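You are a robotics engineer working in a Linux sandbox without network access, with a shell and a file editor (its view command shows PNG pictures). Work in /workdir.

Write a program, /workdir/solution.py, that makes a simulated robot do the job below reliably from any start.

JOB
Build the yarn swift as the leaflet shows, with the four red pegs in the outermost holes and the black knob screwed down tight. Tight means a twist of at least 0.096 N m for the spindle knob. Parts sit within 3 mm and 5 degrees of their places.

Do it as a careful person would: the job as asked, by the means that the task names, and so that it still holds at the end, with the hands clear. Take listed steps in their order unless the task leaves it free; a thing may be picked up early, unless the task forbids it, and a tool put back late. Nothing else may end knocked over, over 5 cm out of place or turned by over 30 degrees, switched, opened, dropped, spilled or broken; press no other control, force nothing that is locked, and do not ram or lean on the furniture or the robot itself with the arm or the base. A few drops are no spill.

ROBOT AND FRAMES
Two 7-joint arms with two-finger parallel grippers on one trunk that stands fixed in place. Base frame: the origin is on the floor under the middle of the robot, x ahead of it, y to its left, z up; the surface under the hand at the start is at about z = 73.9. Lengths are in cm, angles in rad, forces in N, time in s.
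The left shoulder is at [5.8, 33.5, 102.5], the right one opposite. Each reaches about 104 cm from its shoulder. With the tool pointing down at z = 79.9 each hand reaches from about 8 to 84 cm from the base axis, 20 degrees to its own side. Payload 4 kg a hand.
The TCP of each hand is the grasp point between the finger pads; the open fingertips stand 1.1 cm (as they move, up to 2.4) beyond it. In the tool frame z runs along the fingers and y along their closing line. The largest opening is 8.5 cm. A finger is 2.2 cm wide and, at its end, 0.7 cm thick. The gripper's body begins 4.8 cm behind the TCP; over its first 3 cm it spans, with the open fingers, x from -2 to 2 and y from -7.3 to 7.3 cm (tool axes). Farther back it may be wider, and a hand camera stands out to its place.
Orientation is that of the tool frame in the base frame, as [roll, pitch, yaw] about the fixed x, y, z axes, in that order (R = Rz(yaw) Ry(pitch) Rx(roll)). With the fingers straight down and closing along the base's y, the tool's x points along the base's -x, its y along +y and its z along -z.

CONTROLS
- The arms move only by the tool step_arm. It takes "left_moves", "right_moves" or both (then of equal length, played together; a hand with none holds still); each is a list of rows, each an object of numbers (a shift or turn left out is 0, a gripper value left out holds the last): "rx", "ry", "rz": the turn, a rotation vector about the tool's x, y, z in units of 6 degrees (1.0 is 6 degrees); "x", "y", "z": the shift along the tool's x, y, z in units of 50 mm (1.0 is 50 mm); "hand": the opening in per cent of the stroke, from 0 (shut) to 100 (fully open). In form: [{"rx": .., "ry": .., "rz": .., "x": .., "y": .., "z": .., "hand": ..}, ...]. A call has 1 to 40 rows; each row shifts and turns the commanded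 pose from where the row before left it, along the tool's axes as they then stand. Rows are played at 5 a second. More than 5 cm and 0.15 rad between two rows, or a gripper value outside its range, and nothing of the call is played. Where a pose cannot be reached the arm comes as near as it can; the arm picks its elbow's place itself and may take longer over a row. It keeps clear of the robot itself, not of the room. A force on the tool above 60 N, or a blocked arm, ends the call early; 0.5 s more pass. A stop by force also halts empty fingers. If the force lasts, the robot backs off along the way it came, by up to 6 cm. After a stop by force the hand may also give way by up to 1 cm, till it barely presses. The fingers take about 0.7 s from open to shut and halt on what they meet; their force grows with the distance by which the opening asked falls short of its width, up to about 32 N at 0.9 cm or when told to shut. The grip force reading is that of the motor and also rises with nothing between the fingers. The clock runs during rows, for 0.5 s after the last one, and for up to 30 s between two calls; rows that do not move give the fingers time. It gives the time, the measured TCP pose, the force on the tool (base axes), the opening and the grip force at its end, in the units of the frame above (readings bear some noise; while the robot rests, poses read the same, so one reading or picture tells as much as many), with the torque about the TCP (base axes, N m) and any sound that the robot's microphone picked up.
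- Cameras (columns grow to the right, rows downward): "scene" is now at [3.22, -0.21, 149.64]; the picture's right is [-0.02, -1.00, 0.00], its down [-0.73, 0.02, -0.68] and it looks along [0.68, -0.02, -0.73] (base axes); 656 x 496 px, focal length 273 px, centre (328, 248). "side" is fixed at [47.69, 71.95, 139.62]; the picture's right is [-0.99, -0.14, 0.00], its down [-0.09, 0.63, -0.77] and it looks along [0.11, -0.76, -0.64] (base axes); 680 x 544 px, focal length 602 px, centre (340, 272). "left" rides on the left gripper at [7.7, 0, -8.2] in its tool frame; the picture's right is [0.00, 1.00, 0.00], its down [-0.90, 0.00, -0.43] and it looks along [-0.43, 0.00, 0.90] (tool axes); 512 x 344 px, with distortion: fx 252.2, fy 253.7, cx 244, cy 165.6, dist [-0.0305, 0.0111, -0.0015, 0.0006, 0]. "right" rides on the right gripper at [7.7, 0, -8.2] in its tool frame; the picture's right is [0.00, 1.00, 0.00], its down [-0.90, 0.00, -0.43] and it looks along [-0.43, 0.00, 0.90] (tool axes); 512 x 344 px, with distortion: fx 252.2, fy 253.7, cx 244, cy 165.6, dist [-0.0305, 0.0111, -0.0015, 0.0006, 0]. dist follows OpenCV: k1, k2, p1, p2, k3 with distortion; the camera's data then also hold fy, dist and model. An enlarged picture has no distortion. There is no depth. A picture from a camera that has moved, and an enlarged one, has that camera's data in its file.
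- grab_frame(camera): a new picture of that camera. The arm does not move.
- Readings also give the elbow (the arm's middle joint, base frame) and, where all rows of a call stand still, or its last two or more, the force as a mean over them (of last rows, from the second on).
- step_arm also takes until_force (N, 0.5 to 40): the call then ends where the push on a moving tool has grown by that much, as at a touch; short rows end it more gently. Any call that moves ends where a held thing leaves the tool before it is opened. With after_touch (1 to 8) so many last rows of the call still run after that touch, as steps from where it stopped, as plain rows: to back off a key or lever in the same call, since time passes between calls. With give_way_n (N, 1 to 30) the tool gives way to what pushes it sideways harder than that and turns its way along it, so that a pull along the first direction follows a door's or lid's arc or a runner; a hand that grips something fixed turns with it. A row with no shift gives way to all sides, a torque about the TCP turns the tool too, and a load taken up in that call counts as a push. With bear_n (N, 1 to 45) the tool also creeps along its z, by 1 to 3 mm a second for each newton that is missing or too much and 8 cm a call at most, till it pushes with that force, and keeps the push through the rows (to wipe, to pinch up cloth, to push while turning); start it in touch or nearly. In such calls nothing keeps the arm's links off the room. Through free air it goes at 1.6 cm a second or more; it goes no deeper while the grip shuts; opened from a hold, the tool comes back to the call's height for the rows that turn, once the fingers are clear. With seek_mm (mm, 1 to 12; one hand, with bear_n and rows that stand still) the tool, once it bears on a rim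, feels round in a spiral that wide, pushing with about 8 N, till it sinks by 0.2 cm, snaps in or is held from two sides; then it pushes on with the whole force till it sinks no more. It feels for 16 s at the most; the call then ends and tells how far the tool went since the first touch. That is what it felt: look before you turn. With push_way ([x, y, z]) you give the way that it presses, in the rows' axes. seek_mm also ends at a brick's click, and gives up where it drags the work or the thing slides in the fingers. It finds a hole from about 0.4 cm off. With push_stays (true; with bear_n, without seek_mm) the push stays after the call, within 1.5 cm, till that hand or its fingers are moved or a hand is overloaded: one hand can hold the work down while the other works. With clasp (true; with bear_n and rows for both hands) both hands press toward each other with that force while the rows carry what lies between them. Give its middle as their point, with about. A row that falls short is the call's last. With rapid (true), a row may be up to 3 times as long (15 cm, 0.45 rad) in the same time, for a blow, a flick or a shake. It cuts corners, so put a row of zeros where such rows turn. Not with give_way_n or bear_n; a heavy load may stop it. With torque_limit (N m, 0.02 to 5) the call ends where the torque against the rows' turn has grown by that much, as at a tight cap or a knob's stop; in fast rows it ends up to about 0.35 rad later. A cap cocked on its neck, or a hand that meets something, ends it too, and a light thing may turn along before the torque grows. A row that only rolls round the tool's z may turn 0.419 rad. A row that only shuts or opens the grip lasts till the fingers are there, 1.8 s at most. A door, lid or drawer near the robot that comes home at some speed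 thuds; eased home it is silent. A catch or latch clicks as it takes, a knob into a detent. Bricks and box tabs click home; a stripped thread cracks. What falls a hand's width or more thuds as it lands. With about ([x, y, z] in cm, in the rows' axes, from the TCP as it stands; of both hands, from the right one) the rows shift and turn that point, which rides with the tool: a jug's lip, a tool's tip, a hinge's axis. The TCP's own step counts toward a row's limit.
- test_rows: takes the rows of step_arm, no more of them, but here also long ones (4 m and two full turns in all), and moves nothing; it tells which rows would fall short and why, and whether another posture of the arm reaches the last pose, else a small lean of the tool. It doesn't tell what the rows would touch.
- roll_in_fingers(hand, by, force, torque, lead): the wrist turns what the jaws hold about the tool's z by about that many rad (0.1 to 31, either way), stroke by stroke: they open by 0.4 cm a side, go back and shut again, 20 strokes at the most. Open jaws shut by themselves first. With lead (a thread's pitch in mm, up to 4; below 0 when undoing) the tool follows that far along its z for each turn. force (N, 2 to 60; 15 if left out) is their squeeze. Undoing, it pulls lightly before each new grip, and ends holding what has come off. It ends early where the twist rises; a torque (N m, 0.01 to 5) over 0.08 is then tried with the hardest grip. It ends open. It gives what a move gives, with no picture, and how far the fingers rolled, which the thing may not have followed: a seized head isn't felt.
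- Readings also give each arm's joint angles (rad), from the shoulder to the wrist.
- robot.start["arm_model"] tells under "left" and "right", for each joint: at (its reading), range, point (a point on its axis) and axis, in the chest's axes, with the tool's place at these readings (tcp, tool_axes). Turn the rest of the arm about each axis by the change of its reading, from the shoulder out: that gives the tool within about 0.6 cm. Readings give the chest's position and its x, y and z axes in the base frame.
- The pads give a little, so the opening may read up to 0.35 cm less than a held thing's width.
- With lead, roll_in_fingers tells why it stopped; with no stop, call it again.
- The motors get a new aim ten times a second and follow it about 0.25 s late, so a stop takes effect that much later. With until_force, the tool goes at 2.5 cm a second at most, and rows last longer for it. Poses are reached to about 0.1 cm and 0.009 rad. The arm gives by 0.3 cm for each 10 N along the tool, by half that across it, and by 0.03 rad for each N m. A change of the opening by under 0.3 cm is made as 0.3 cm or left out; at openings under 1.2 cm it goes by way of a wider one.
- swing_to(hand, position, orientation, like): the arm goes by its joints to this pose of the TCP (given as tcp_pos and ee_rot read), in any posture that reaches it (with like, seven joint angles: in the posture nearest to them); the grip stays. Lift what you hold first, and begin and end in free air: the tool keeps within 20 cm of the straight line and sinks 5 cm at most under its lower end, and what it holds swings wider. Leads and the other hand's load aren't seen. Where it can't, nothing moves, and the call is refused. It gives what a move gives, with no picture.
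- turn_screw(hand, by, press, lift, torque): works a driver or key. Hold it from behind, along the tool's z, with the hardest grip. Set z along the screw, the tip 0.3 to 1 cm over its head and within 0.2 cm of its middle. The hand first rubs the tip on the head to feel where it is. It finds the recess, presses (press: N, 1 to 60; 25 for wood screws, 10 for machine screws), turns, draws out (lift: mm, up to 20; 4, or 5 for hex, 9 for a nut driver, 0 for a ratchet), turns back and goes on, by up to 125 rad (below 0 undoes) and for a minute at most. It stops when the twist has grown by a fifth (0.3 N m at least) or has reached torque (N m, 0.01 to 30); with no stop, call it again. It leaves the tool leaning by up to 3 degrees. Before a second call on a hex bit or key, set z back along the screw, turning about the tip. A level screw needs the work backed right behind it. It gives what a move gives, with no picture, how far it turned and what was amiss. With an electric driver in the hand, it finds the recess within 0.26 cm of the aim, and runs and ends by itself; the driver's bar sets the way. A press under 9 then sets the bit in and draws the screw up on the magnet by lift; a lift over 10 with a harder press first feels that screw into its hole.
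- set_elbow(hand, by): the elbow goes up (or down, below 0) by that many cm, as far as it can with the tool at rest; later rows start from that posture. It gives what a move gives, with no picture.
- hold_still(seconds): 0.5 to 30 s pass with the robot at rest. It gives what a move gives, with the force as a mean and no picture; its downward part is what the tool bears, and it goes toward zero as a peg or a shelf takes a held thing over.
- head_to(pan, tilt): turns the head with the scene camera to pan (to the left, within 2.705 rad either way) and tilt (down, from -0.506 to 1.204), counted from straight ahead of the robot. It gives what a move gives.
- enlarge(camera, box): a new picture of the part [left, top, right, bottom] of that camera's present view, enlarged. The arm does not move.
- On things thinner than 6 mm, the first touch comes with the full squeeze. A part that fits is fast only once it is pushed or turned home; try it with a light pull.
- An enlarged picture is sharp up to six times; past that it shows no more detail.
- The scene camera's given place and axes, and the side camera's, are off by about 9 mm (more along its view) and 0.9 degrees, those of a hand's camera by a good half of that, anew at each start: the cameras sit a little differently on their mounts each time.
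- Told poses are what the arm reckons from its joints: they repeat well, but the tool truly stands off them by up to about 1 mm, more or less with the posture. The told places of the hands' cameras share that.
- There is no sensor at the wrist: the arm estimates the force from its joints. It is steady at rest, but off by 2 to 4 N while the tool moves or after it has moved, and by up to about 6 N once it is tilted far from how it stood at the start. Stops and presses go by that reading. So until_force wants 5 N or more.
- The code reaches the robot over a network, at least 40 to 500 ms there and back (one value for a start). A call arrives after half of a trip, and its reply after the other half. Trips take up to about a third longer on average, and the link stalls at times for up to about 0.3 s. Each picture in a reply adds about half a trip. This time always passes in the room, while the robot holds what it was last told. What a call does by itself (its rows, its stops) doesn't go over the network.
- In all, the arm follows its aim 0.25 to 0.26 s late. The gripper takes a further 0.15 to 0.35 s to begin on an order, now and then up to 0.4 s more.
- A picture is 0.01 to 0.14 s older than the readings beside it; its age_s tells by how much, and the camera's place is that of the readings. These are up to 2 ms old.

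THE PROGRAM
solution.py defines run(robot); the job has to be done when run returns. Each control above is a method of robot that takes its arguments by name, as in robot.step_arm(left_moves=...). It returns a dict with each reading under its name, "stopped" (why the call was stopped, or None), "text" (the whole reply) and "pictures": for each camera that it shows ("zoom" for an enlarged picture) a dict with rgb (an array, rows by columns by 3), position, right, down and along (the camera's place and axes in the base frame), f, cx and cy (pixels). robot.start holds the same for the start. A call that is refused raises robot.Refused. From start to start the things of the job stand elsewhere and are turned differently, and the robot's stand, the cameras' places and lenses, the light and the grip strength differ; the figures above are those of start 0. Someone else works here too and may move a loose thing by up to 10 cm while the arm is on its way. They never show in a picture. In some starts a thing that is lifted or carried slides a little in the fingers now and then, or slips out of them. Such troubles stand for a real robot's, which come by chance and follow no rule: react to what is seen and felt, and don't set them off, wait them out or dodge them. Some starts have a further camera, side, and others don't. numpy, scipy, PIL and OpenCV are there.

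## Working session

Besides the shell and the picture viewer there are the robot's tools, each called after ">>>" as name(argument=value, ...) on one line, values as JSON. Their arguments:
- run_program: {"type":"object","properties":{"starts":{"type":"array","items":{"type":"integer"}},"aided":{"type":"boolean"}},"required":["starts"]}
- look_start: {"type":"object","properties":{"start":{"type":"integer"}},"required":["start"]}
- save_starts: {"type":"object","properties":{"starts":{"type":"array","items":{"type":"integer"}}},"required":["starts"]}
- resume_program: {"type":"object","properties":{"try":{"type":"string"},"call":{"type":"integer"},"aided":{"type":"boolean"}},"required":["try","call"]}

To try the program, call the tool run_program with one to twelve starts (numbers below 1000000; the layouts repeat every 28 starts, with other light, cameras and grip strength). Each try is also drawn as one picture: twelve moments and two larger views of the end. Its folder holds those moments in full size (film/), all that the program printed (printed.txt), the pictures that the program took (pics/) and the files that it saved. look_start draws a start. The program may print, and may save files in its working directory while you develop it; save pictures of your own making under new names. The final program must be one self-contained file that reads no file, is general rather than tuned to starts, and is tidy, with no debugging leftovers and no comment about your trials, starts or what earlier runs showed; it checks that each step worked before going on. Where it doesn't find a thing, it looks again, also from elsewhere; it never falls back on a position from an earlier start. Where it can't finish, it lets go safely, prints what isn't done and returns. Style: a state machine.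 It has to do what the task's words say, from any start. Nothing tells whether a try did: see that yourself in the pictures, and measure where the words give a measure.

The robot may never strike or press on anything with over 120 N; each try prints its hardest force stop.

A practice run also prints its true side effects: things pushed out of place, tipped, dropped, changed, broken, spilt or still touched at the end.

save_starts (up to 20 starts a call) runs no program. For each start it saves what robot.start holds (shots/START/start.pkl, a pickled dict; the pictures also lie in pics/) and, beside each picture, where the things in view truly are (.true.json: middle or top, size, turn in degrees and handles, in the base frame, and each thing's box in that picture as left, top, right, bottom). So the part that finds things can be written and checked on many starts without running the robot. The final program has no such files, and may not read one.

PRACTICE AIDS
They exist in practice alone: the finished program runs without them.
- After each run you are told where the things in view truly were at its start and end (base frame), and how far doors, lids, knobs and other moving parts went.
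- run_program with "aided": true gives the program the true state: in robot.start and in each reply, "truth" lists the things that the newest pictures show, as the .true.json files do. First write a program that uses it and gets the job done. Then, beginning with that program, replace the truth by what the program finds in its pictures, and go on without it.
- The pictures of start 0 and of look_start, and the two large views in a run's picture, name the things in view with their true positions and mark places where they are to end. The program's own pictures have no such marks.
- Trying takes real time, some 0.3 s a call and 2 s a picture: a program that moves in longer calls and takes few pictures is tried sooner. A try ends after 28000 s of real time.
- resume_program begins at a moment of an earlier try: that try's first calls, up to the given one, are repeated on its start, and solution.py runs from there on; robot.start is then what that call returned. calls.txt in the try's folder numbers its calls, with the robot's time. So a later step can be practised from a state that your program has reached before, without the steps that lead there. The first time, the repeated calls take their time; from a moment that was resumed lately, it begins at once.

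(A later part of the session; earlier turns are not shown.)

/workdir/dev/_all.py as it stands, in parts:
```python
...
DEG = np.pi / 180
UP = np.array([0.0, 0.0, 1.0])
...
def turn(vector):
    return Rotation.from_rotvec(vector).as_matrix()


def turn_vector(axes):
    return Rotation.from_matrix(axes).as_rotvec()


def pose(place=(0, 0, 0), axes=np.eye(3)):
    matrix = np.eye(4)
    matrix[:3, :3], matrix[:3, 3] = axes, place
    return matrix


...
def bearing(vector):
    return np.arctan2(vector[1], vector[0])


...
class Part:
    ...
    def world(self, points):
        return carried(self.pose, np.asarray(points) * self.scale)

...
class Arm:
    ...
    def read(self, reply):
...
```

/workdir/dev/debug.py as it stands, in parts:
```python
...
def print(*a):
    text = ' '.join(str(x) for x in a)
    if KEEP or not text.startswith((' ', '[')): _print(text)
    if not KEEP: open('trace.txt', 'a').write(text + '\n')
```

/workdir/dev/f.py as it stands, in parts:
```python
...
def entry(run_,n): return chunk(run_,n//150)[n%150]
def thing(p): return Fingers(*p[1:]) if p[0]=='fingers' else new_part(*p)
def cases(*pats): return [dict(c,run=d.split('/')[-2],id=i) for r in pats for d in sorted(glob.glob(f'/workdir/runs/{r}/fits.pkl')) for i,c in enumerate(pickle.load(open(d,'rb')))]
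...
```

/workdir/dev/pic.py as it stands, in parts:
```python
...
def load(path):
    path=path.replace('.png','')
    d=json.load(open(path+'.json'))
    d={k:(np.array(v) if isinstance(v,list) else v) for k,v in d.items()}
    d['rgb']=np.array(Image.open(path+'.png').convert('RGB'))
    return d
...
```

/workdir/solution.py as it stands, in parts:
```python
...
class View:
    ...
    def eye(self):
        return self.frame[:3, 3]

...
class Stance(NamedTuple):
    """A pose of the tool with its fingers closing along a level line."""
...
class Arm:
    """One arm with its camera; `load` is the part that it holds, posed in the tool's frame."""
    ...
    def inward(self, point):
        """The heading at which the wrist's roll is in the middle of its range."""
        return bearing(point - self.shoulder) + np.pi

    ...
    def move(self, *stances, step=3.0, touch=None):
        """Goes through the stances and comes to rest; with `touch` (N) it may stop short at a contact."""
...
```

```bash
cd /workdir && cat > dev/cmd.py <<'E'
exec(open('/workdir/dev/f.py').read())
np.set_printoptions(precision=3,suppress=True)
run,a,b,s=sys.argv[1],int(sys.argv[2]),int(sys.argv[3]),sys.argv[4]
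def tool(q): return pose(q[s+'_tcp_pos'],Rotation.from_euler('xyz',q[s+'_ee_rot']).as_matrix())
C={c['n']:c for c in cases(run) if c['who']=='follow'}
T0=tool(entry(run,a)[2]); cmd=T0.copy(); H=turn(UP*(bearing(T0[:3,1])-np.pi/2)); p0=None
for n in range(a,b):
    name,kw,q=entry(run,n)
    if name=='step_arm' and s+'_moves' in kw:
        if n>a:
            for r in kw[s+'_moves']: cmd=cmd@pose([5*r.get(k,0) for k in 'xyz'],turn([6*DEG*r.get('r'+k,0) for k in 'xyz']))
        T=tool(q)
    if n in C:
        p=thing(C[n]['res']).world((0,0,2)); p0=p if p0 is None else p0
        print(n,'cmd',(cmd[:3,3]-T0[:3,3])@H,'read',(T[:3,3]-T0[:3,3])@H,'seen',(p-p0)@H, np.degrees(turn_vector(T0[:3,:3].T@cmd[:3,:3])), np.degrees(turn_vector(T0[:3,:3].T@T[:3,:3])))
print({k:v for k,v in entry(run,a+1)[2]['pictures']['zoom'].items() if k!='png'})
E
python3 dev/cmd.py 021_start9 767 797 left; python3 dev/cmd.py 021_start9 699 729 left;  python3 dev/cmd.py 021_start14 532 564 left
```

```text
768 cmd [0. 0. 0.] read [0. 0. 0.] seen [0. 0. 0.] [0. 0. 0.] [0. 0. 0.]
770 cmd [ 0.008  0.04  -0.674] read [-0.011  0.06  -0.68 ] seen [-0.039  0.061 -0.702] [-0.093  0.087  0.225] [0. 0. 0.]
772 cmd [ 0.025  0.026 -0.874] read [-0.01   0.028 -0.89 ] seen [-0.04   0.03  -0.896] [-0.125  0.087  0.217] [0. 0. 0.]
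774 cmd [ 0.046  0.03  -1.074] read [-0.007  0.05  -1.09 ] seen [-0.039  0.051 -1.08 ] [-0.157  0.087  0.209] [0. 0. 0.]
776 cmd [ 0.078  0.012 -1.074] read [-0.007  0.05  -1.09 ] seen [-0.047  0.051 -1.088] [-0.189  0.087  0.2  ] [0. 0. 0.]
778 cmd [ 0.11  -0.005 -1.074] read [ 0.079 -0.014 -1.09 ] seen [ 0.088 -0.014 -1.088] [-0.22   0.087  0.192] [0. 0. 0.]
780 cmd [ 0.051  0.02  -1.074] read [-0.007  0.05  -1.09 ] seen [-0.034  0.049 -1.083] [-0.252  0.087  0.184] [0. 0. 0.]
782 cmd [ 0.087 -0.005 -1.074] read [-0.007  0.05  -1.09 ] seen [-0.046  0.048 -1.095] [-0.284  0.087  0.175] [0. 0. 0.]
784 cmd [ 0.122 -0.026 -1.074] read [ 0.115 -0.054 -1.09 ] seen [ 0.104 -0.022 -1.097] [-0.316  0.087  0.167] [-0.712 -0.343 -0.168]
786 cmd [ 0.044 -0.021 -1.074] read [ 0.    0.   -1.08] seen [-0.009 -0.025 -1.091] [0.361 0.088 0.34 ] [ 0.401 -0.228  0.223]
788 cmd [ 0.051  0.012 -1.274] read [-0.005 -0.044 -1.28 ] seen [-0.014 -0.048 -1.299] [-0.1    0.087  0.221] [-0.029  0.     0.111]
790 cmd [ 0.064  0.047 -1.274] read [-0.014  0.069 -1.3  ] seen [-0.057  0.066 -1.309] [-0.132  0.087  0.213] [-0.029  0.     0.111]
792 cmd [ 0.102  0.008 -1.274] read [ 0.091  0.012 -1.29 ] seen [ 0.063  0.009 -1.303] [-0.164  0.087  0.204] [-0.029  0.     0.111]
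794 cmd [ 0.05   0.005 -1.274] read [ 0.009  0.003 -1.29 ] seen [-0.023  0.    -1.3  ] [-0.195  0.087  0.196] [-0.029  0.     0.111]
796 cmd [ 0.063  0.001 -1.474] read [ 0.009  0.003 -1.5  ] seen [-0.023  0.001 -1.503] [-0.227  0.087  0.188] [-0.029  0.     0.111]
{'position': array([ 43.63, -26.96,  93.01]), 'right': array([-0.984,  0.177,  0.001]), 'down': array([0.113, 0.624, 0.773]), 'along': array([ 0.136,  0.761, -0.634]), 'f': 1433.1, 'cx': 247.6, 'cy': -404.7, 'age_s': 0.025}
700 cmd [0. 0. 0.] read [0. 0. 0.] seen [0. 0. 0.] [0. 0. 0.] [0. 0. 0.]
702 cmd [ 0.1    0.005 -0.642] read [ 0.117  0.001 -0.6  ] seen [ 0.116  0.001 -0.608] [ 0.126  0.408 -0.368] [ 0.124 -0.115 -0.425]
704 cmd [ 0.057  0.007 -0.842] read [ 0.129  0.027 -0.77 ] seen [ 0.113  0.025 -0.782] [ 0.146  0.408 -0.36 ] [ 0.124 -0.    -0.425]
706 cmd [ 0.026 -0.014 -1.042] read [ 0.008 -0.05  -1.02 ] seen [ 0.025 -0.052 -1.007] [ 0.166  0.408 -0.352] [ 0.124 -0.    -0.425]
708 cmd [ 0.061  0.012 -1.042] read [ 0.123  0.014 -1.   ] seen [ 0.121  0.011 -1.002] [ 0.186  0.408 -0.344] [ 0.124 -0.    -0.425]
710 cmd [ 0.027 -0.009 -1.042] read [ 0.02  -0.025 -1.02 ] seen [ 0.034 -0.028 -1.017] [ 0.207  0.408 -0.336] [ 0.124 -0.    -0.425]
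712 cmd [ 0.054 -0.009 -1.242] read [ 0.121 -0.009 -1.18 ] seen [ 0.13  -0.012 -1.233] [ 0.227  0.408 -0.328] [ 0.124 -0.    -0.425]
714 cmd [ 0.015 -0.023 -1.242] read [ 0.02  -0.025 -1.25 ] seen [ 0.035 -0.029 -1.237] [ 0.247  0.408 -0.32 ] [ 0.124 -0.    -0.425]
716 cmd [ 0.04  -0.028 -1.442] read [ 0.014 -0.037 -1.44 ] seen [ 0.03  -0.042 -1.438] [ 0.267  0.408 -0.312] [ 0.124 -0.    -0.425]
718 cmd [ 0.039 -0.029 -1.642] read [ 0.005 -0.041 -1.65 ] seen [ 0.02  -0.046 -1.651] [ 0.287  0.408 -0.304] [ 0.124 -0.    -0.425]
720 cmd [ 0.037 -0.029 -1.842] read [ 0.014 -0.037 -1.83 ] seen [ 0.023 -0.043 -1.87 ] [ 0.307  0.407 -0.296] [ 0.124 -0.    -0.425]
722 cmd [ 0.036 -0.03  -2.042] read [ 0.027 -0.043 -2.05 ] seen [ 0.028 -0.05  -2.054] [ 0.327  0.407 -0.288] [ 0.124 -0.    -0.425]
724 cmd [ 0.034 -0.031 -2.242] read [ 0.017 -0.047 -2.22 ] seen [ 0.035 -0.053 -2.255] [ 0.347  0.407 -0.28 ] [ 0.124 -0.    -0.425]
726 cmd [ 0.033 -0.032 -2.442] read [-0.001 -0.054 -2.44 ] seen [ 0.036 -0.06  -2.449] [ 0.368  0.407 -0.272] [ 0.124 -0.    -0.425]
728 cmd [ 0.032 -0.032 -2.52 ] read [ 0.007 -0.019 -2.55 ] seen [ 0.036 -0.025 -2.555] [ 0.388  0.407 -0.264] [ 0.124 -0.    -0.425]
{'position': array([ 62.77, -25.67,  99.73]), 'right': array([-0.939,  0.343, -0.002]), 'down': array([0.218, 0.602, 0.768]), 'along': array([ 0.265,  0.721, -0.64 ]), 'f': 1483.4, 'cx': 250.1, 'cy': -431.1, 'age_s': 0.049}
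533 cmd [0. 0. 0.] read [0. 0. 0.] seen [0. 0. 0.] [0. 0. 0.] [0. 0. 0.]
535 cmd [ 0.17  -0.057 -0.687] read [ 0.164 -0.071 -0.68 ] seen [ 0.101 -0.064 -0.65 ] [-0.108  0.922 -0.16 ] [-0.057  1.088 -0.445]
537 cmd [ 0.19  -0.049 -0.887] read [ 0.158 -0.063 -0.88 ] seen [ 0.093 -0.057 -0.872] [-0.086  0.921 -0.155] [-0.057  1.088 -0.445]
539 cmd [ 0.215 -0.047 -1.087] read [ 0.238 -0.035 -1.07 ] seen [ 0.181 -0.028 -1.095] [-0.064  0.921 -0.149] [-0.057  1.088 -0.445]
541 cmd [ 0.179 -0.065 -1.087] read [ 0.168 -0.107 -1.08 ] seen [ 0.109 -0.101 -1.104] [-0.042  0.921 -0.143] [-0.057  1.088 -0.445]
543 cmd [ 0.198 -0.035 -1.087] read [ 0.161 -0.113 -1.07 ] seen [ 0.109 -0.107 -1.101] [-0.02   0.921 -0.138] [-0.057  1.088 -0.445]
545 cmd [ 0.215 -0.001 -1.087] read [ 0.232 -0.027 -1.06 ] seen [ 0.176 -0.021 -1.096] [ 0.001  0.921 -0.132] [-0.057  1.088 -0.445]
547 cmd [ 0.186 -0.027 -1.087] read [ 0.232 -0.027 -1.07 ] seen [ 0.179 -0.021 -1.099] [ 0.023  0.921 -0.126] [-0.057  1.088 -0.445]
549 cmd [ 0.155 -0.054 -1.087] read [ 0.157 -0.077 -1.06 ] seen [ 0.096 -0.071 -1.099] [ 0.045  0.921 -0.121] [-0.057  1.088 -0.445]
551 cmd [ 0.183 -0.047 -1.287] read [ 0.164 -0.071 -1.33 ] seen [ 0.103 -0.064 -1.389] [ 0.067  0.921 -0.115] [-0.057  1.088 -0.445]
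553 cmd [ 0.201 -0.047 -1.487] read [ 0.159 -0.049 -1.55 ] seen [ 0.091 -0.042 -1.567] [ 0.089  0.921 -0.109] [-0.057  1.088 -0.445]
555 cmd [ 0.202 -0.048 -1.687] read [ 0.145 -0.048 -1.69 ] seen [ 0.094 -0.04  -1.71 ] [ 0.111  0.921 -0.104] [-0.057  1.088 -0.445]
557 cmd [ 0.203 -0.049 -1.887] read [ 0.188 -0.037 -1.92 ] seen [ 0.122 -0.029 -1.943] [ 0.132  0.921 -0.098] [-0.057  1.088 -0.445]
559 cmd [ 0.203 -0.05  -2.087] read [ 0.171 -0.078 -2.13 ] seen [ 0.129 -0.069 -2.153] [ 0.154  0.921 -0.092] [-0.057  1.088 -0.445]
561 cmd [ 0.204 -0.051 -2.287] read [ 0.188 -0.037 -2.29 ] seen [ 0.119 -0.027 -2.34 ] [ 0.176  0.921 -0.086] [-0.057  1.088 -0.445]
563 cmd [ 0.204 -0.052 -2.485] read [ 0.181 -0.044 -2.49 ] seen [ 0.112 -0.033 -2.516] [ 0.198  0.921 -0.081] [-0.057  1.088 -0.445]
{'position': array([ 35.82, -37.8 ,  92.08]), 'right': array([-0.94 ,  0.341, -0.004]), 'down': array([0.215, 0.6  , 0.77 ]), 'along': array([ 0.265,  0.723, -0.637]), 'f': 1216.2, 'cx': 253.8, 'cy': -337.5, 'age_s': 0.094}
```

```bash
cd /workdir && cat > dev/e11.py <<'E'

def run(robot):
    import pickle
    arm = Arm(robot, "left")
    arm.move(Stance(np.array([60.0, 20.0, 100.0]), arm.inward(np.array([60.0, 20, 100])) - 0.3, -20 * DEG))
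    out = []
    def rec(tag, row):
        r = arm.read(robot.step_arm(left_moves=[row, {"z": 0.0}, {"z": 0.0}, {"z": 0.0}]))
        p = robot.enlarge(camera="left", box=[200, 150, 290, 210])["pictures"]["zoom"]
        out.append((tag, row, r["left_tcp_pos"], r["left_ee_rot"], r["left_joint angles"], r["chest position"], {k: v for k, v in p.items() if k != "rgb"}, arm.mount))
    rec("0", {"z": 0.0})
    R = arm.tool[:3, :3]
    for k in range(3):
        for sign in (1,) * 11 + (-1,) * 6:
            rec("xyz"[k], dict(zip("xyz", (R.T @ np.eye(3)[k] * sign * 0.025 / 5).tolist())))
    for k in range(3):
        for i in range(8):
            rec("r" + "xyz"[k], {"r" + "xyz"[k]: 0.15 / 6})
    pickle.dump(out, open("q.pkl", "wb"))
E
cat src/[a-y]_*.py dev/e11.py > solution.py
```

```text
(no output)
```

>>> run_program(starts=[9], aided=true)

```text
start 9: the program ran to its end; ended at 142 s after 153 calls; force stops 0; side effects: none; picture: runs/022_start9/film.png
truly, at the start (base frame, cm): swift foot middle [74.4, 14.7, 77.2], turned -86.0 degrees; bearing collar middle [73.7, -16.5, 74.4], turned 155.0 degrees; pale swift arm middle [55.2, 32.4, 74.5], turned -86.0 degrees; dark swift arm middle [63.6, -4.7, 74.5], turned -86.0 degrees; red swift peg middle [70.1, 49.2, 78.2], turned -86.0 degrees; red swift peg middle [75.9, 49.5, 78.2], turned -86.0 degrees; red swift peg middle [70.5, 43.4, 78.2], turned -86.0 degrees; red swift peg middle [76.2, 43.8, 78.2], turned -86.0 degrees; spindle knob middle [71.8, -10.6, 75.1], turned 107.0 degrees
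truly, at the end (base frame, cm): swift foot middle [74.4, 14.7, 77.2], turned -86.0 degrees; bearing collar middle [73.7, -16.5, 74.4], turned 155.0 degrees; pale swift arm middle [55.2, 32.4, 74.5], turned -86.0 degrees; dark swift arm middle [63.6, -4.7, 74.5], turned -86.0 degrees; red swift peg middle [70.1, 49.2, 78.2], turned -86.0 degrees; red swift peg middle [75.9, 49.5, 78.2], turned -86.0 degrees; red swift peg middle [70.5, 43.4, 78.2], turned -86.0 degrees; red swift peg middle [76.2, 43.8, 78.2], turned -86.0 degrees; spindle knob middle [71.8, -10.6, 75.1], turned 107.0 degrees; green project tray middle [68.4, 14.4, 74.1], turned -86.0 degrees
```

```bash
cd /workdir && python3 - <<'E'
exec(open('/workdir/dev/f.py').read())
np.set_printoptions(precision=2,suppress=True)
O=pickle.load(open('runs/022_start9/q.pkl','rb'))
def cam(p): return pose(p['position'],Rotation.from_matrix(np.c_[p['right'],p['down'],p['along']]).as_matrix())
T0=None
for tag,row,pos,rot,j,chest,p,M in O:
    T=cam(p)@np.linalg.inv(M)
    if T0 is None: T0=T; cmd=T.copy()
    cmd=cmd@pose([5*row.get(k,0) for k in 'xyz'],turn([6*DEG*row.get('r'+k,0) for k in 'xyz']))
    print(tag,'cmd',cmd[:3,3]-T0[:3,3],'cam',T[:3,3]-T0[:3,3],'tool axes',(T[:3,3]-T0[:3,3])@T0[:3,:3],'read',pos-T0[:3,3],np.degrees(turn_vector(T0[:3,:3].T@T[:3,:3])),rot)
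E
```

```text
0 cmd [0. 0. 0.] cam [0. 0. 0.] tool axes [0. 0. 0.] read [-0.04  0.03  0.02] [0. 0. 0.] [3.14, -0.351, -0.539]
x cmd [ 0.02 -0.    0.  ] cam [ 0.  0. -0.] tool axes [ 0. -0.  0.] read [-0.04  0.03  0.01] [0. 0. 0.] [3.14, -0.351, -0.539]
x cmd [ 0.05 -0.    0.  ] cam [0.09 0.06 0.01] tool axes [ 0.05 -0.09  0.01] read [0.07 0.05 0.01] [-0.   -0.01 -0.03] [3.14, -0.351, -0.539]
x cmd [ 0.07 -0.    0.  ] cam [0.09 0.06 0.02] tool axes [ 0.05 -0.09 -0.  ] read [0.07 0.05 0.02] [ 0.   -0.   -0.02] [3.14, -0.351, -0.539]
x cmd [ 0.1 -0.   0. ] cam [0.09 0.06 0.02] tool axes [ 0.05 -0.09 -0.  ] read [0.07 0.05 0.02] [-0.   -0.   -0.03] [3.14, -0.351, -0.539]
x cmd [ 0.12 -0.    0.  ] cam [0.09 0.06 0.02] tool axes [ 0.05 -0.09 -0.  ] read [0.07 0.05 0.02] [-0.   -0.   -0.03] [3.14, -0.351, -0.539]
x cmd [ 0.15 -0.    0.  ] cam [ 0.12 -0.04  0.  ] tool axes [ 0.11 -0.03  0.04] read [ 0.12 -0.04  0.03] [ 0.02 -0.02 -0.02] [3.14, -0.351, -0.539]
x cmd [ 0.17 -0.    0.  ] cam [0.21 0.01 0.02] tool axes [ 0.17 -0.12  0.04] read [0.22 0.03 0.01] [ 0.03 -0.01 -0.02] [3.14, -0.351, -0.539]
x cmd [ 0.2 -0.   0. ] cam [0.21 0.01 0.02] tool axes [ 0.17 -0.12  0.04] read [0.22 0.03 0.02] [ 0.03 -0.01 -0.02] [3.14, -0.351, -0.539]
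x cmd [ 0.22 -0.    0.  ] cam [0.21 0.01 0.02] tool axes [ 0.17 -0.12  0.04] read [0.22 0.03 0.02] [ 0.03 -0.01 -0.02] [3.14, -0.351, -0.539]
x cmd [ 0.25 -0.    0.  ] cam [0.22 0.02 0.02] tool axes [ 0.17 -0.13  0.04] read [0.22 0.02 0.02] [ 0.03 -0.01 -0.02] [3.14, -0.351, -0.539]
x cmd [ 0.27 -0.    0.  ] cam [0.22 0.02 0.02] tool axes [ 0.17 -0.13  0.04] read [0.22 0.02 0.02] [ 0.03 -0.01 -0.02] [3.14, -0.351, -0.539]
x cmd [ 0.25 -0.    0.  ] cam [0.22 0.02 0.02] tool axes [ 0.17 -0.13  0.04] read [0.22 0.02 0.02] [ 0.03 -0.01 -0.02] [3.14, -0.351, -0.539]
x cmd [ 0.22 -0.    0.  ] cam [0.21 0.01 0.02] tool axes [ 0.17 -0.12  0.04] read [0.22 0.03 0.02] [ 0.03 -0.01 -0.02] [3.14, -0.351, -0.539]
x cmd [ 0.2 -0.   0. ] cam [0.21 0.01 0.02] tool axes [ 0.17 -0.12  0.04] read [0.22 0.03 0.02] [ 0.03 -0.01 -0.02] [3.14, -0.351, -0.539]
x cmd [ 0.17 -0.    0.  ] cam [0.21 0.01 0.02] tool axes [ 0.17 -0.12  0.04] read [0.22 0.02 0.02] [ 0.03 -0.01 -0.02] [3.14, -0.351, -0.539]
x cmd [ 0.15 -0.    0.  ] cam [0.22 0.02 0.02] tool axes [ 0.17 -0.13  0.04] read [0.22 0.02 0.02] [ 0.03 -0.01 -0.02] [3.14, -0.351, -0.539]
x cmd [ 0.12 -0.    0.  ] cam [ 0.11 -0.04 -0.01] tool axes [ 0.1  -0.02  0.05] read [ 0.11 -0.03  0.02] [ 0.   -0.   -0.01] [3.14, -0.351, -0.539]
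y cmd [0.13 0.02 0.  ] cam [ 0.11 -0.04 -0.02] tool axes [ 0.1  -0.02  0.06] read [ 0.11 -0.03  0.01] [ 0.   -0.   -0.01] [3.14, -0.351, -0.539]
y cmd [0.13 0.05 0.  ] cam [0.09 0.07 0.01] tool axes [ 0.04 -0.11  0.  ] read [0.08 0.06 0.04] [ 0. -0.  0.] [3.14, -0.351, -0.539]
y cmd [0.13 0.07 0.  ] cam [0.18 0.1  0.02] tool axes [ 0.1  -0.18  0.02] read [0.16 0.11 0.03] [-0.   -0.01 -0.01] [3.14, -0.351, -0.539]
y cmd [0.13 0.1  0.  ] cam [0.18 0.1  0.02] tool axes [ 0.1  -0.18  0.02] read [0.16 0.11 0.04] [ 0.   -0.01 -0.  ] [3.14, -0.351, -0.539]
y cmd [0.13 0.12 0.  ] cam [0.18 0.1  0.02] tool axes [ 0.1  -0.18  0.02] read [0.16 0.11 0.04] [ 0.   -0.01 -0.01] [3.14, -0.351, -0.539]
y cmd [0.13 0.15 0.  ] cam [0.18 0.1  0.02] tool axes [ 0.1  -0.18  0.02] read [0.16 0.11 0.04] [ 0.   -0.01 -0.01] [3.14, -0.351, -0.539]
y cmd [0.13 0.17 0.  ] cam [0.14 0.2  0.03] tool axes [ 0.03 -0.24 -0.02] read [0.13 0.19 0.04] [-0. -0.  0.] [3.14, -0.351, -0.539]
y cmd [0.13 0.2  0.  ] cam [0.14 0.2  0.02] tool axes [ 0.02 -0.24 -0.01] read [0.13 0.19 0.03] [-0.   -0.01  0.  ] [3.14, -0.351, -0.539]
y cmd [0.13 0.22 0.  ] cam [0.14 0.2  0.02] tool axes [ 0.02 -0.24 -0.01] read [0.13 0.19 0.03] [-0.01 -0.01  0.  ] [3.14, -0.351, -0.539]
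y cmd [ 0.13  0.25 -0.  ] cam [0.15 0.2  0.02] tool axes [ 0.03 -0.25 -0.01] read [0.13 0.19 0.03] [-0.   -0.01  0.  ] [3.14, -0.351, -0.539]
y cmd [ 0.13  0.27 -0.  ] cam [0.15 0.2  0.02] tool axes [ 0.03 -0.25 -0.01] read [0.13 0.19 0.03] [-0.01 -0.01  0.  ] [3.14, -0.351, -0.539]
y cmd [ 0.13  0.25 -0.  ] cam [0.14 0.2  0.02] tool axes [ 0.02 -0.24 -0.01] read [0.13 0.19 0.03] [-0.   -0.01  0.  ] [3.14, -0.351, -0.539]
y cmd [0.13 0.22 0.  ] cam [0.14 0.2  0.02] tool axes [ 0.02 -0.24 -0.01] read [0.13 0.19 0.03] [-0.01 -0.01  0.  ] [3.14, -0.351, -0.539]
y cmd [0.13 0.2  0.  ] cam [0.14 0.2  0.02] tool axes [ 0.02 -0.24 -0.01] read [0.13 0.19 0.03] [-0.   -0.01  0.01] [3.14, -0.351, -0.539]
y cmd [0.13 0.17 0.  ] cam [0.14 0.2  0.02] tool axes [ 0.02 -0.24 -0.01] read [0.13 0.19 0.03] [-0.01 -0.01  0.  ] [3.14, -0.351, -0.539]
y cmd [0.13 0.15 0.  ] cam [0.15 0.2  0.02] tool axes [ 0.03 -0.25 -0.01] read [0.13 0.19 0.03] [-0.   -0.01  0.  ] [3.14, -0.351, -0.539]
y cmd [0.13 0.12 0.  ] cam [0.14 0.2  0.02] tool axes [ 0.02 -0.24 -0.01] read [0.13 0.19 0.03] [-0.01 -0.01  0.  ] [3.14, -0.351, -0.539]
z cmd [0.13 0.12 0.03] cam [0.18 0.09 0.01] tool axes [ 0.1  -0.17  0.02] read [0.15 0.12 0.01] [ 0.   -0.02 -0.01] [3.14, -0.351, -0.539]
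z cmd [0.13 0.12 0.05] cam [0.18 0.09 0.01] tool axes [ 0.1  -0.17  0.03] read [0.15 0.12 0.02] [ 0.01 -0.02 -0.01] [3.14, -0.351, -0.539]
z cmd [0.13 0.12 0.08] cam [0.18 0.09 0.01] tool axes [ 0.1  -0.17  0.03] read [0.15 0.12 0.02] [ 0.01 -0.02 -0.01] [3.14, -0.351, -0.539]
z cmd [0.13 0.12 0.1 ] cam [0.18 0.09 0.01] tool axes [ 0.1  -0.17  0.03] read [0.15 0.12 0.02] [ 0.01 -0.02 -0.01] [3.14, -0.351, -0.539]
z cmd [0.13 0.12 0.13] cam [0.19 0.1  0.12] tool axes [ 0.15 -0.18 -0.07] read [0.15 0.09 0.13] [0.01 0.   0.  ] [3.14, -0.351, -0.539]
z cmd [0.12 0.12 0.15] cam [0.19 0.1  0.12] tool axes [ 0.15 -0.18 -0.07] read [0.15 0.09 0.12] [0.01 0.   0.  ] [3.14, -0.351, -0.539]
z cmd [0.12 0.12 0.18] cam [0.19 0.1  0.11] tool axes [ 0.14 -0.18 -0.06] read [0.15 0.09 0.12] [0.01 0.   0.  ] [3.14, -0.351, -0.539]
z cmd [0.12 0.12 0.2 ] cam [0.19 0.1  0.12] tool axes [ 0.15 -0.18 -0.07] read [0.15 0.09 0.12] [0.01 0.   0.  ] [3.14, -0.351, -0.539]
z cmd [0.12 0.12 0.23] cam [0.17 0.09 0.22] tool axes [ 0.17 -0.17 -0.17] read [0.17 0.11 0.25] [ 0.01  0.01 -0.01] [3.14, -0.351, -0.539]
z cmd [0.12 0.13 0.25] cam [0.18 0.09 0.22] tool axes [ 0.18 -0.17 -0.17] read [0.17 0.11 0.24] [ 0.01  0.01 -0.01] [3.14, -0.351, -0.539]
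z cmd [0.12 0.13 0.28] cam [0.18 0.09 0.22] tool axes [ 0.18 -0.17 -0.17] read [0.17 0.11 0.24] [ 0.01  0.01 -0.01] [3.14, -0.351, -0.539]
z cmd [0.12 0.13 0.25] cam [0.17 0.09 0.22] tool axes [ 0.17 -0.17 -0.17] read [0.17 0.11 0.24] [ 0.01  0.01 -0.01] [3.14, -0.351, -0.539]
z cmd [0.12 0.12 0.23] cam [0.18 0.09 0.22] tool axes [ 0.18 -0.17 -0.17] read [0.17 0.11 0.24] [ 0.01  0.01 -0.01] [3.14, -0.351, -0.539]
z cmd [0.12 0.12 0.2 ] cam [0.17 0.09 0.22] tool axes [ 0.17 -0.17 -0.17] read [0.17 0.11 0.24] [ 0.02  0.01 -0.01] [3.14, -0.351, -0.539]
z cmd [0.12 0.12 0.18] cam [0.18 0.1  0.09] tool axes [ 0.13 -0.18 -0.05] read [0.16 0.11 0.11] [-0.    0.01 -0.01] [3.14, -0.351, -0.539]
z cmd [0.12 0.12 0.15] cam [0.18 0.1  0.1 ] tool axes [ 0.13 -0.18 -0.06] read [0.16 0.11 0.11] [ 0.    0.01 -0.01] [3.14, -0.351, -0.539]
z cmd [0.13 0.12 0.13] cam [0.18 0.1  0.1 ] tool axes [ 0.13 -0.18 -0.06] read [0.16 0.11 0.11] [-0.    0.01 -0.01] [3.14, -0.351, -0.539]
rx cmd [0.13 0.12 0.13] cam [0.18 0.1  0.1 ] tool axes [ 0.13 -0.18 -0.06] read [0.16 0.11 0.11] [ 0.    0.01 -0.01] [3.14, -0.351, -0.539]
rx cmd [0.13 0.12 0.13] cam [0.18 0.1  0.1 ] tool axes [ 0.13 -0.18 -0.06] read [0.16 0.11 0.11] [ 0.01  0.01 -0.01] [3.14, -0.351, -0.539]
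rx cmd [0.13 0.12 0.13] cam [0.17 0.08 0.11] tool axes [ 0.13 -0.16 -0.07] read [0.16 0.1  0.12] [ 0.67 -0.1   0.22] [-3.131, -0.349, -0.545]
rx cmd [0.13 0.12 0.13] cam [0.17 0.09 0.1 ] tool axes [ 0.13 -0.16 -0.06] read [0.16 0.1  0.11] [ 0.66 -0.11  0.22] [-3.131, -0.349, -0.545]
rx cmd [0.13 0.12 0.13] cam [0.17 0.09 0.1 ] tool axes [ 0.13 -0.16 -0.06] read [0.16 0.1  0.12] [ 0.66 -0.11  0.22] [-3.131, -0.349, -0.545]
rx cmd [0.13 0.12 0.13] cam [0.17 0.09 0.1 ] tool axes [ 0.13 -0.16 -0.06] read [0.16 0.1  0.12] [ 0.66 -0.11  0.22] [-3.131, -0.349, -0.545]
rx cmd [0.13 0.12 0.13] cam [0.16 0.08 0.12] tool axes [ 0.13 -0.15 -0.08] read [0.14 0.09 0.12] [ 1.19  0.21 -0.1 ] [-3.124, -0.354, -0.538]
rx cmd [0.13 0.12 0.13] cam [0.17 0.09 0.11] tool axes [ 0.13 -0.17 -0.07] read [0.15 0.09 0.12] [ 1.19  0.2  -0.11] [-3.124, -0.354, -0.538]
ry cmd [0.13 0.12 0.13] cam [0.17 0.09 0.11] tool axes [ 0.13 -0.17 -0.07] read [0.14 0.09 0.11] [ 1.19  0.2  -0.11] [-3.124, -0.354, -0.538]
ry cmd [0.13 0.12 0.13] cam [0.17 0.08 0.11] tool axes [ 0.14 -0.16 -0.07] read [0.14 0.09 0.12] [ 1.19  0.2  -0.11] [-3.124, -0.354, -0.538]
ry cmd [0.13 0.12 0.13] cam [0.17 0.08 0.11] tool axes [ 0.14 -0.16 -0.07] read [0.15 0.09 0.12] [ 1.19  0.2  -0.11] [-3.124, -0.354, -0.538]
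ry cmd [0.13 0.12 0.13] cam [0.17 0.09 0.11] tool axes [ 0.13 -0.17 -0.07] read [0.15 0.09 0.12] [ 1.19  0.2  -0.11] [-3.124, -0.354, -0.538]
ry cmd [0.13 0.12 0.13] cam [0.15 0.09 0.13] tool axes [ 0.13 -0.16 -0.09] read [0.13 0.09 0.12] [1.58 0.51 0.03] [-3.115, -0.359, -0.541]
ry cmd [0.13 0.12 0.13] cam [0.17 0.07 0.1 ] tool axes [ 0.14 -0.15 -0.06] read [0.14 0.1  0.12] [ 1.3   0.93 -0.06] [-3.122, -0.367, -0.54]
ry cmd [0.13 0.12 0.13] cam [0.17 0.07 0.09] tool axes [ 0.13 -0.15 -0.05] read [0.14 0.1  0.11] [ 1.29  0.92 -0.06] [-3.122, -0.367, -0.54]
ry cmd [0.13 0.12 0.13] cam [0.17 0.08 0.1 ] tool axes [ 0.14 -0.15 -0.06] read [0.14 0.1  0.11] [ 1.3   0.92 -0.06] [-3.122, -0.367, -0.54]
rz cmd [0.13 0.12 0.13] cam [0.17 0.08 0.09] tool axes [ 0.13 -0.15 -0.05] read [0.14 0.1  0.11] [ 1.3   0.92 -0.06] [-3.122, -0.367, -0.54]
rz cmd [0.13 0.12 0.13] cam [0.17 0.09 0.12] tool axes [ 0.13 -0.16 -0.08] read [0.13 0.1  0.12] [1.5  1.24 0.55] [-3.114, -0.372, -0.55]
rz cmd [0.13 0.12 0.13] cam [0.17 0.09 0.12] tool axes [ 0.13 -0.16 -0.08] read [0.13 0.1  0.11] [1.5  1.23 0.54] [-3.114, -0.372, -0.55]
rz cmd [0.13 0.12 0.13] cam [0.17 0.09 0.12] tool axes [ 0.13 -0.16 -0.08] read [0.13 0.1  0.11] [1.5  1.23 0.54] [-3.114, -0.372, -0.55]
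rz cmd [0.13 0.12 0.13] cam [0.17 0.09 0.11] tool axes [ 0.13 -0.16 -0.07] read [0.13 0.1  0.1 ] [1.32 1.23 1.01] [-3.114, -0.372, -0.559]
rz cmd [0.13 0.12 0.13] cam [0.17 0.09 0.12] tool axes [ 0.13 -0.16 -0.08] read [0.13 0.1  0.12] [1.32 1.24 1.01] [-3.114, -0.372, -0.559]
rz cmd [0.13 0.12 0.13] cam [0.17 0.09 0.12] tool axes [ 0.13 -0.16 -0.08] read [0.13 0.1  0.11] [1.32 1.24 1.01] [-3.114, -0.372, -0.559]
rz cmd [0.13 0.12 0.13] cam [0.17 0.09 0.12] tool axes [ 0.13 -0.16 -0.08] read [0.13 0.1  0.11] [1.32 1.24 1.01] [-3.114, -0.372, -0.559]
```

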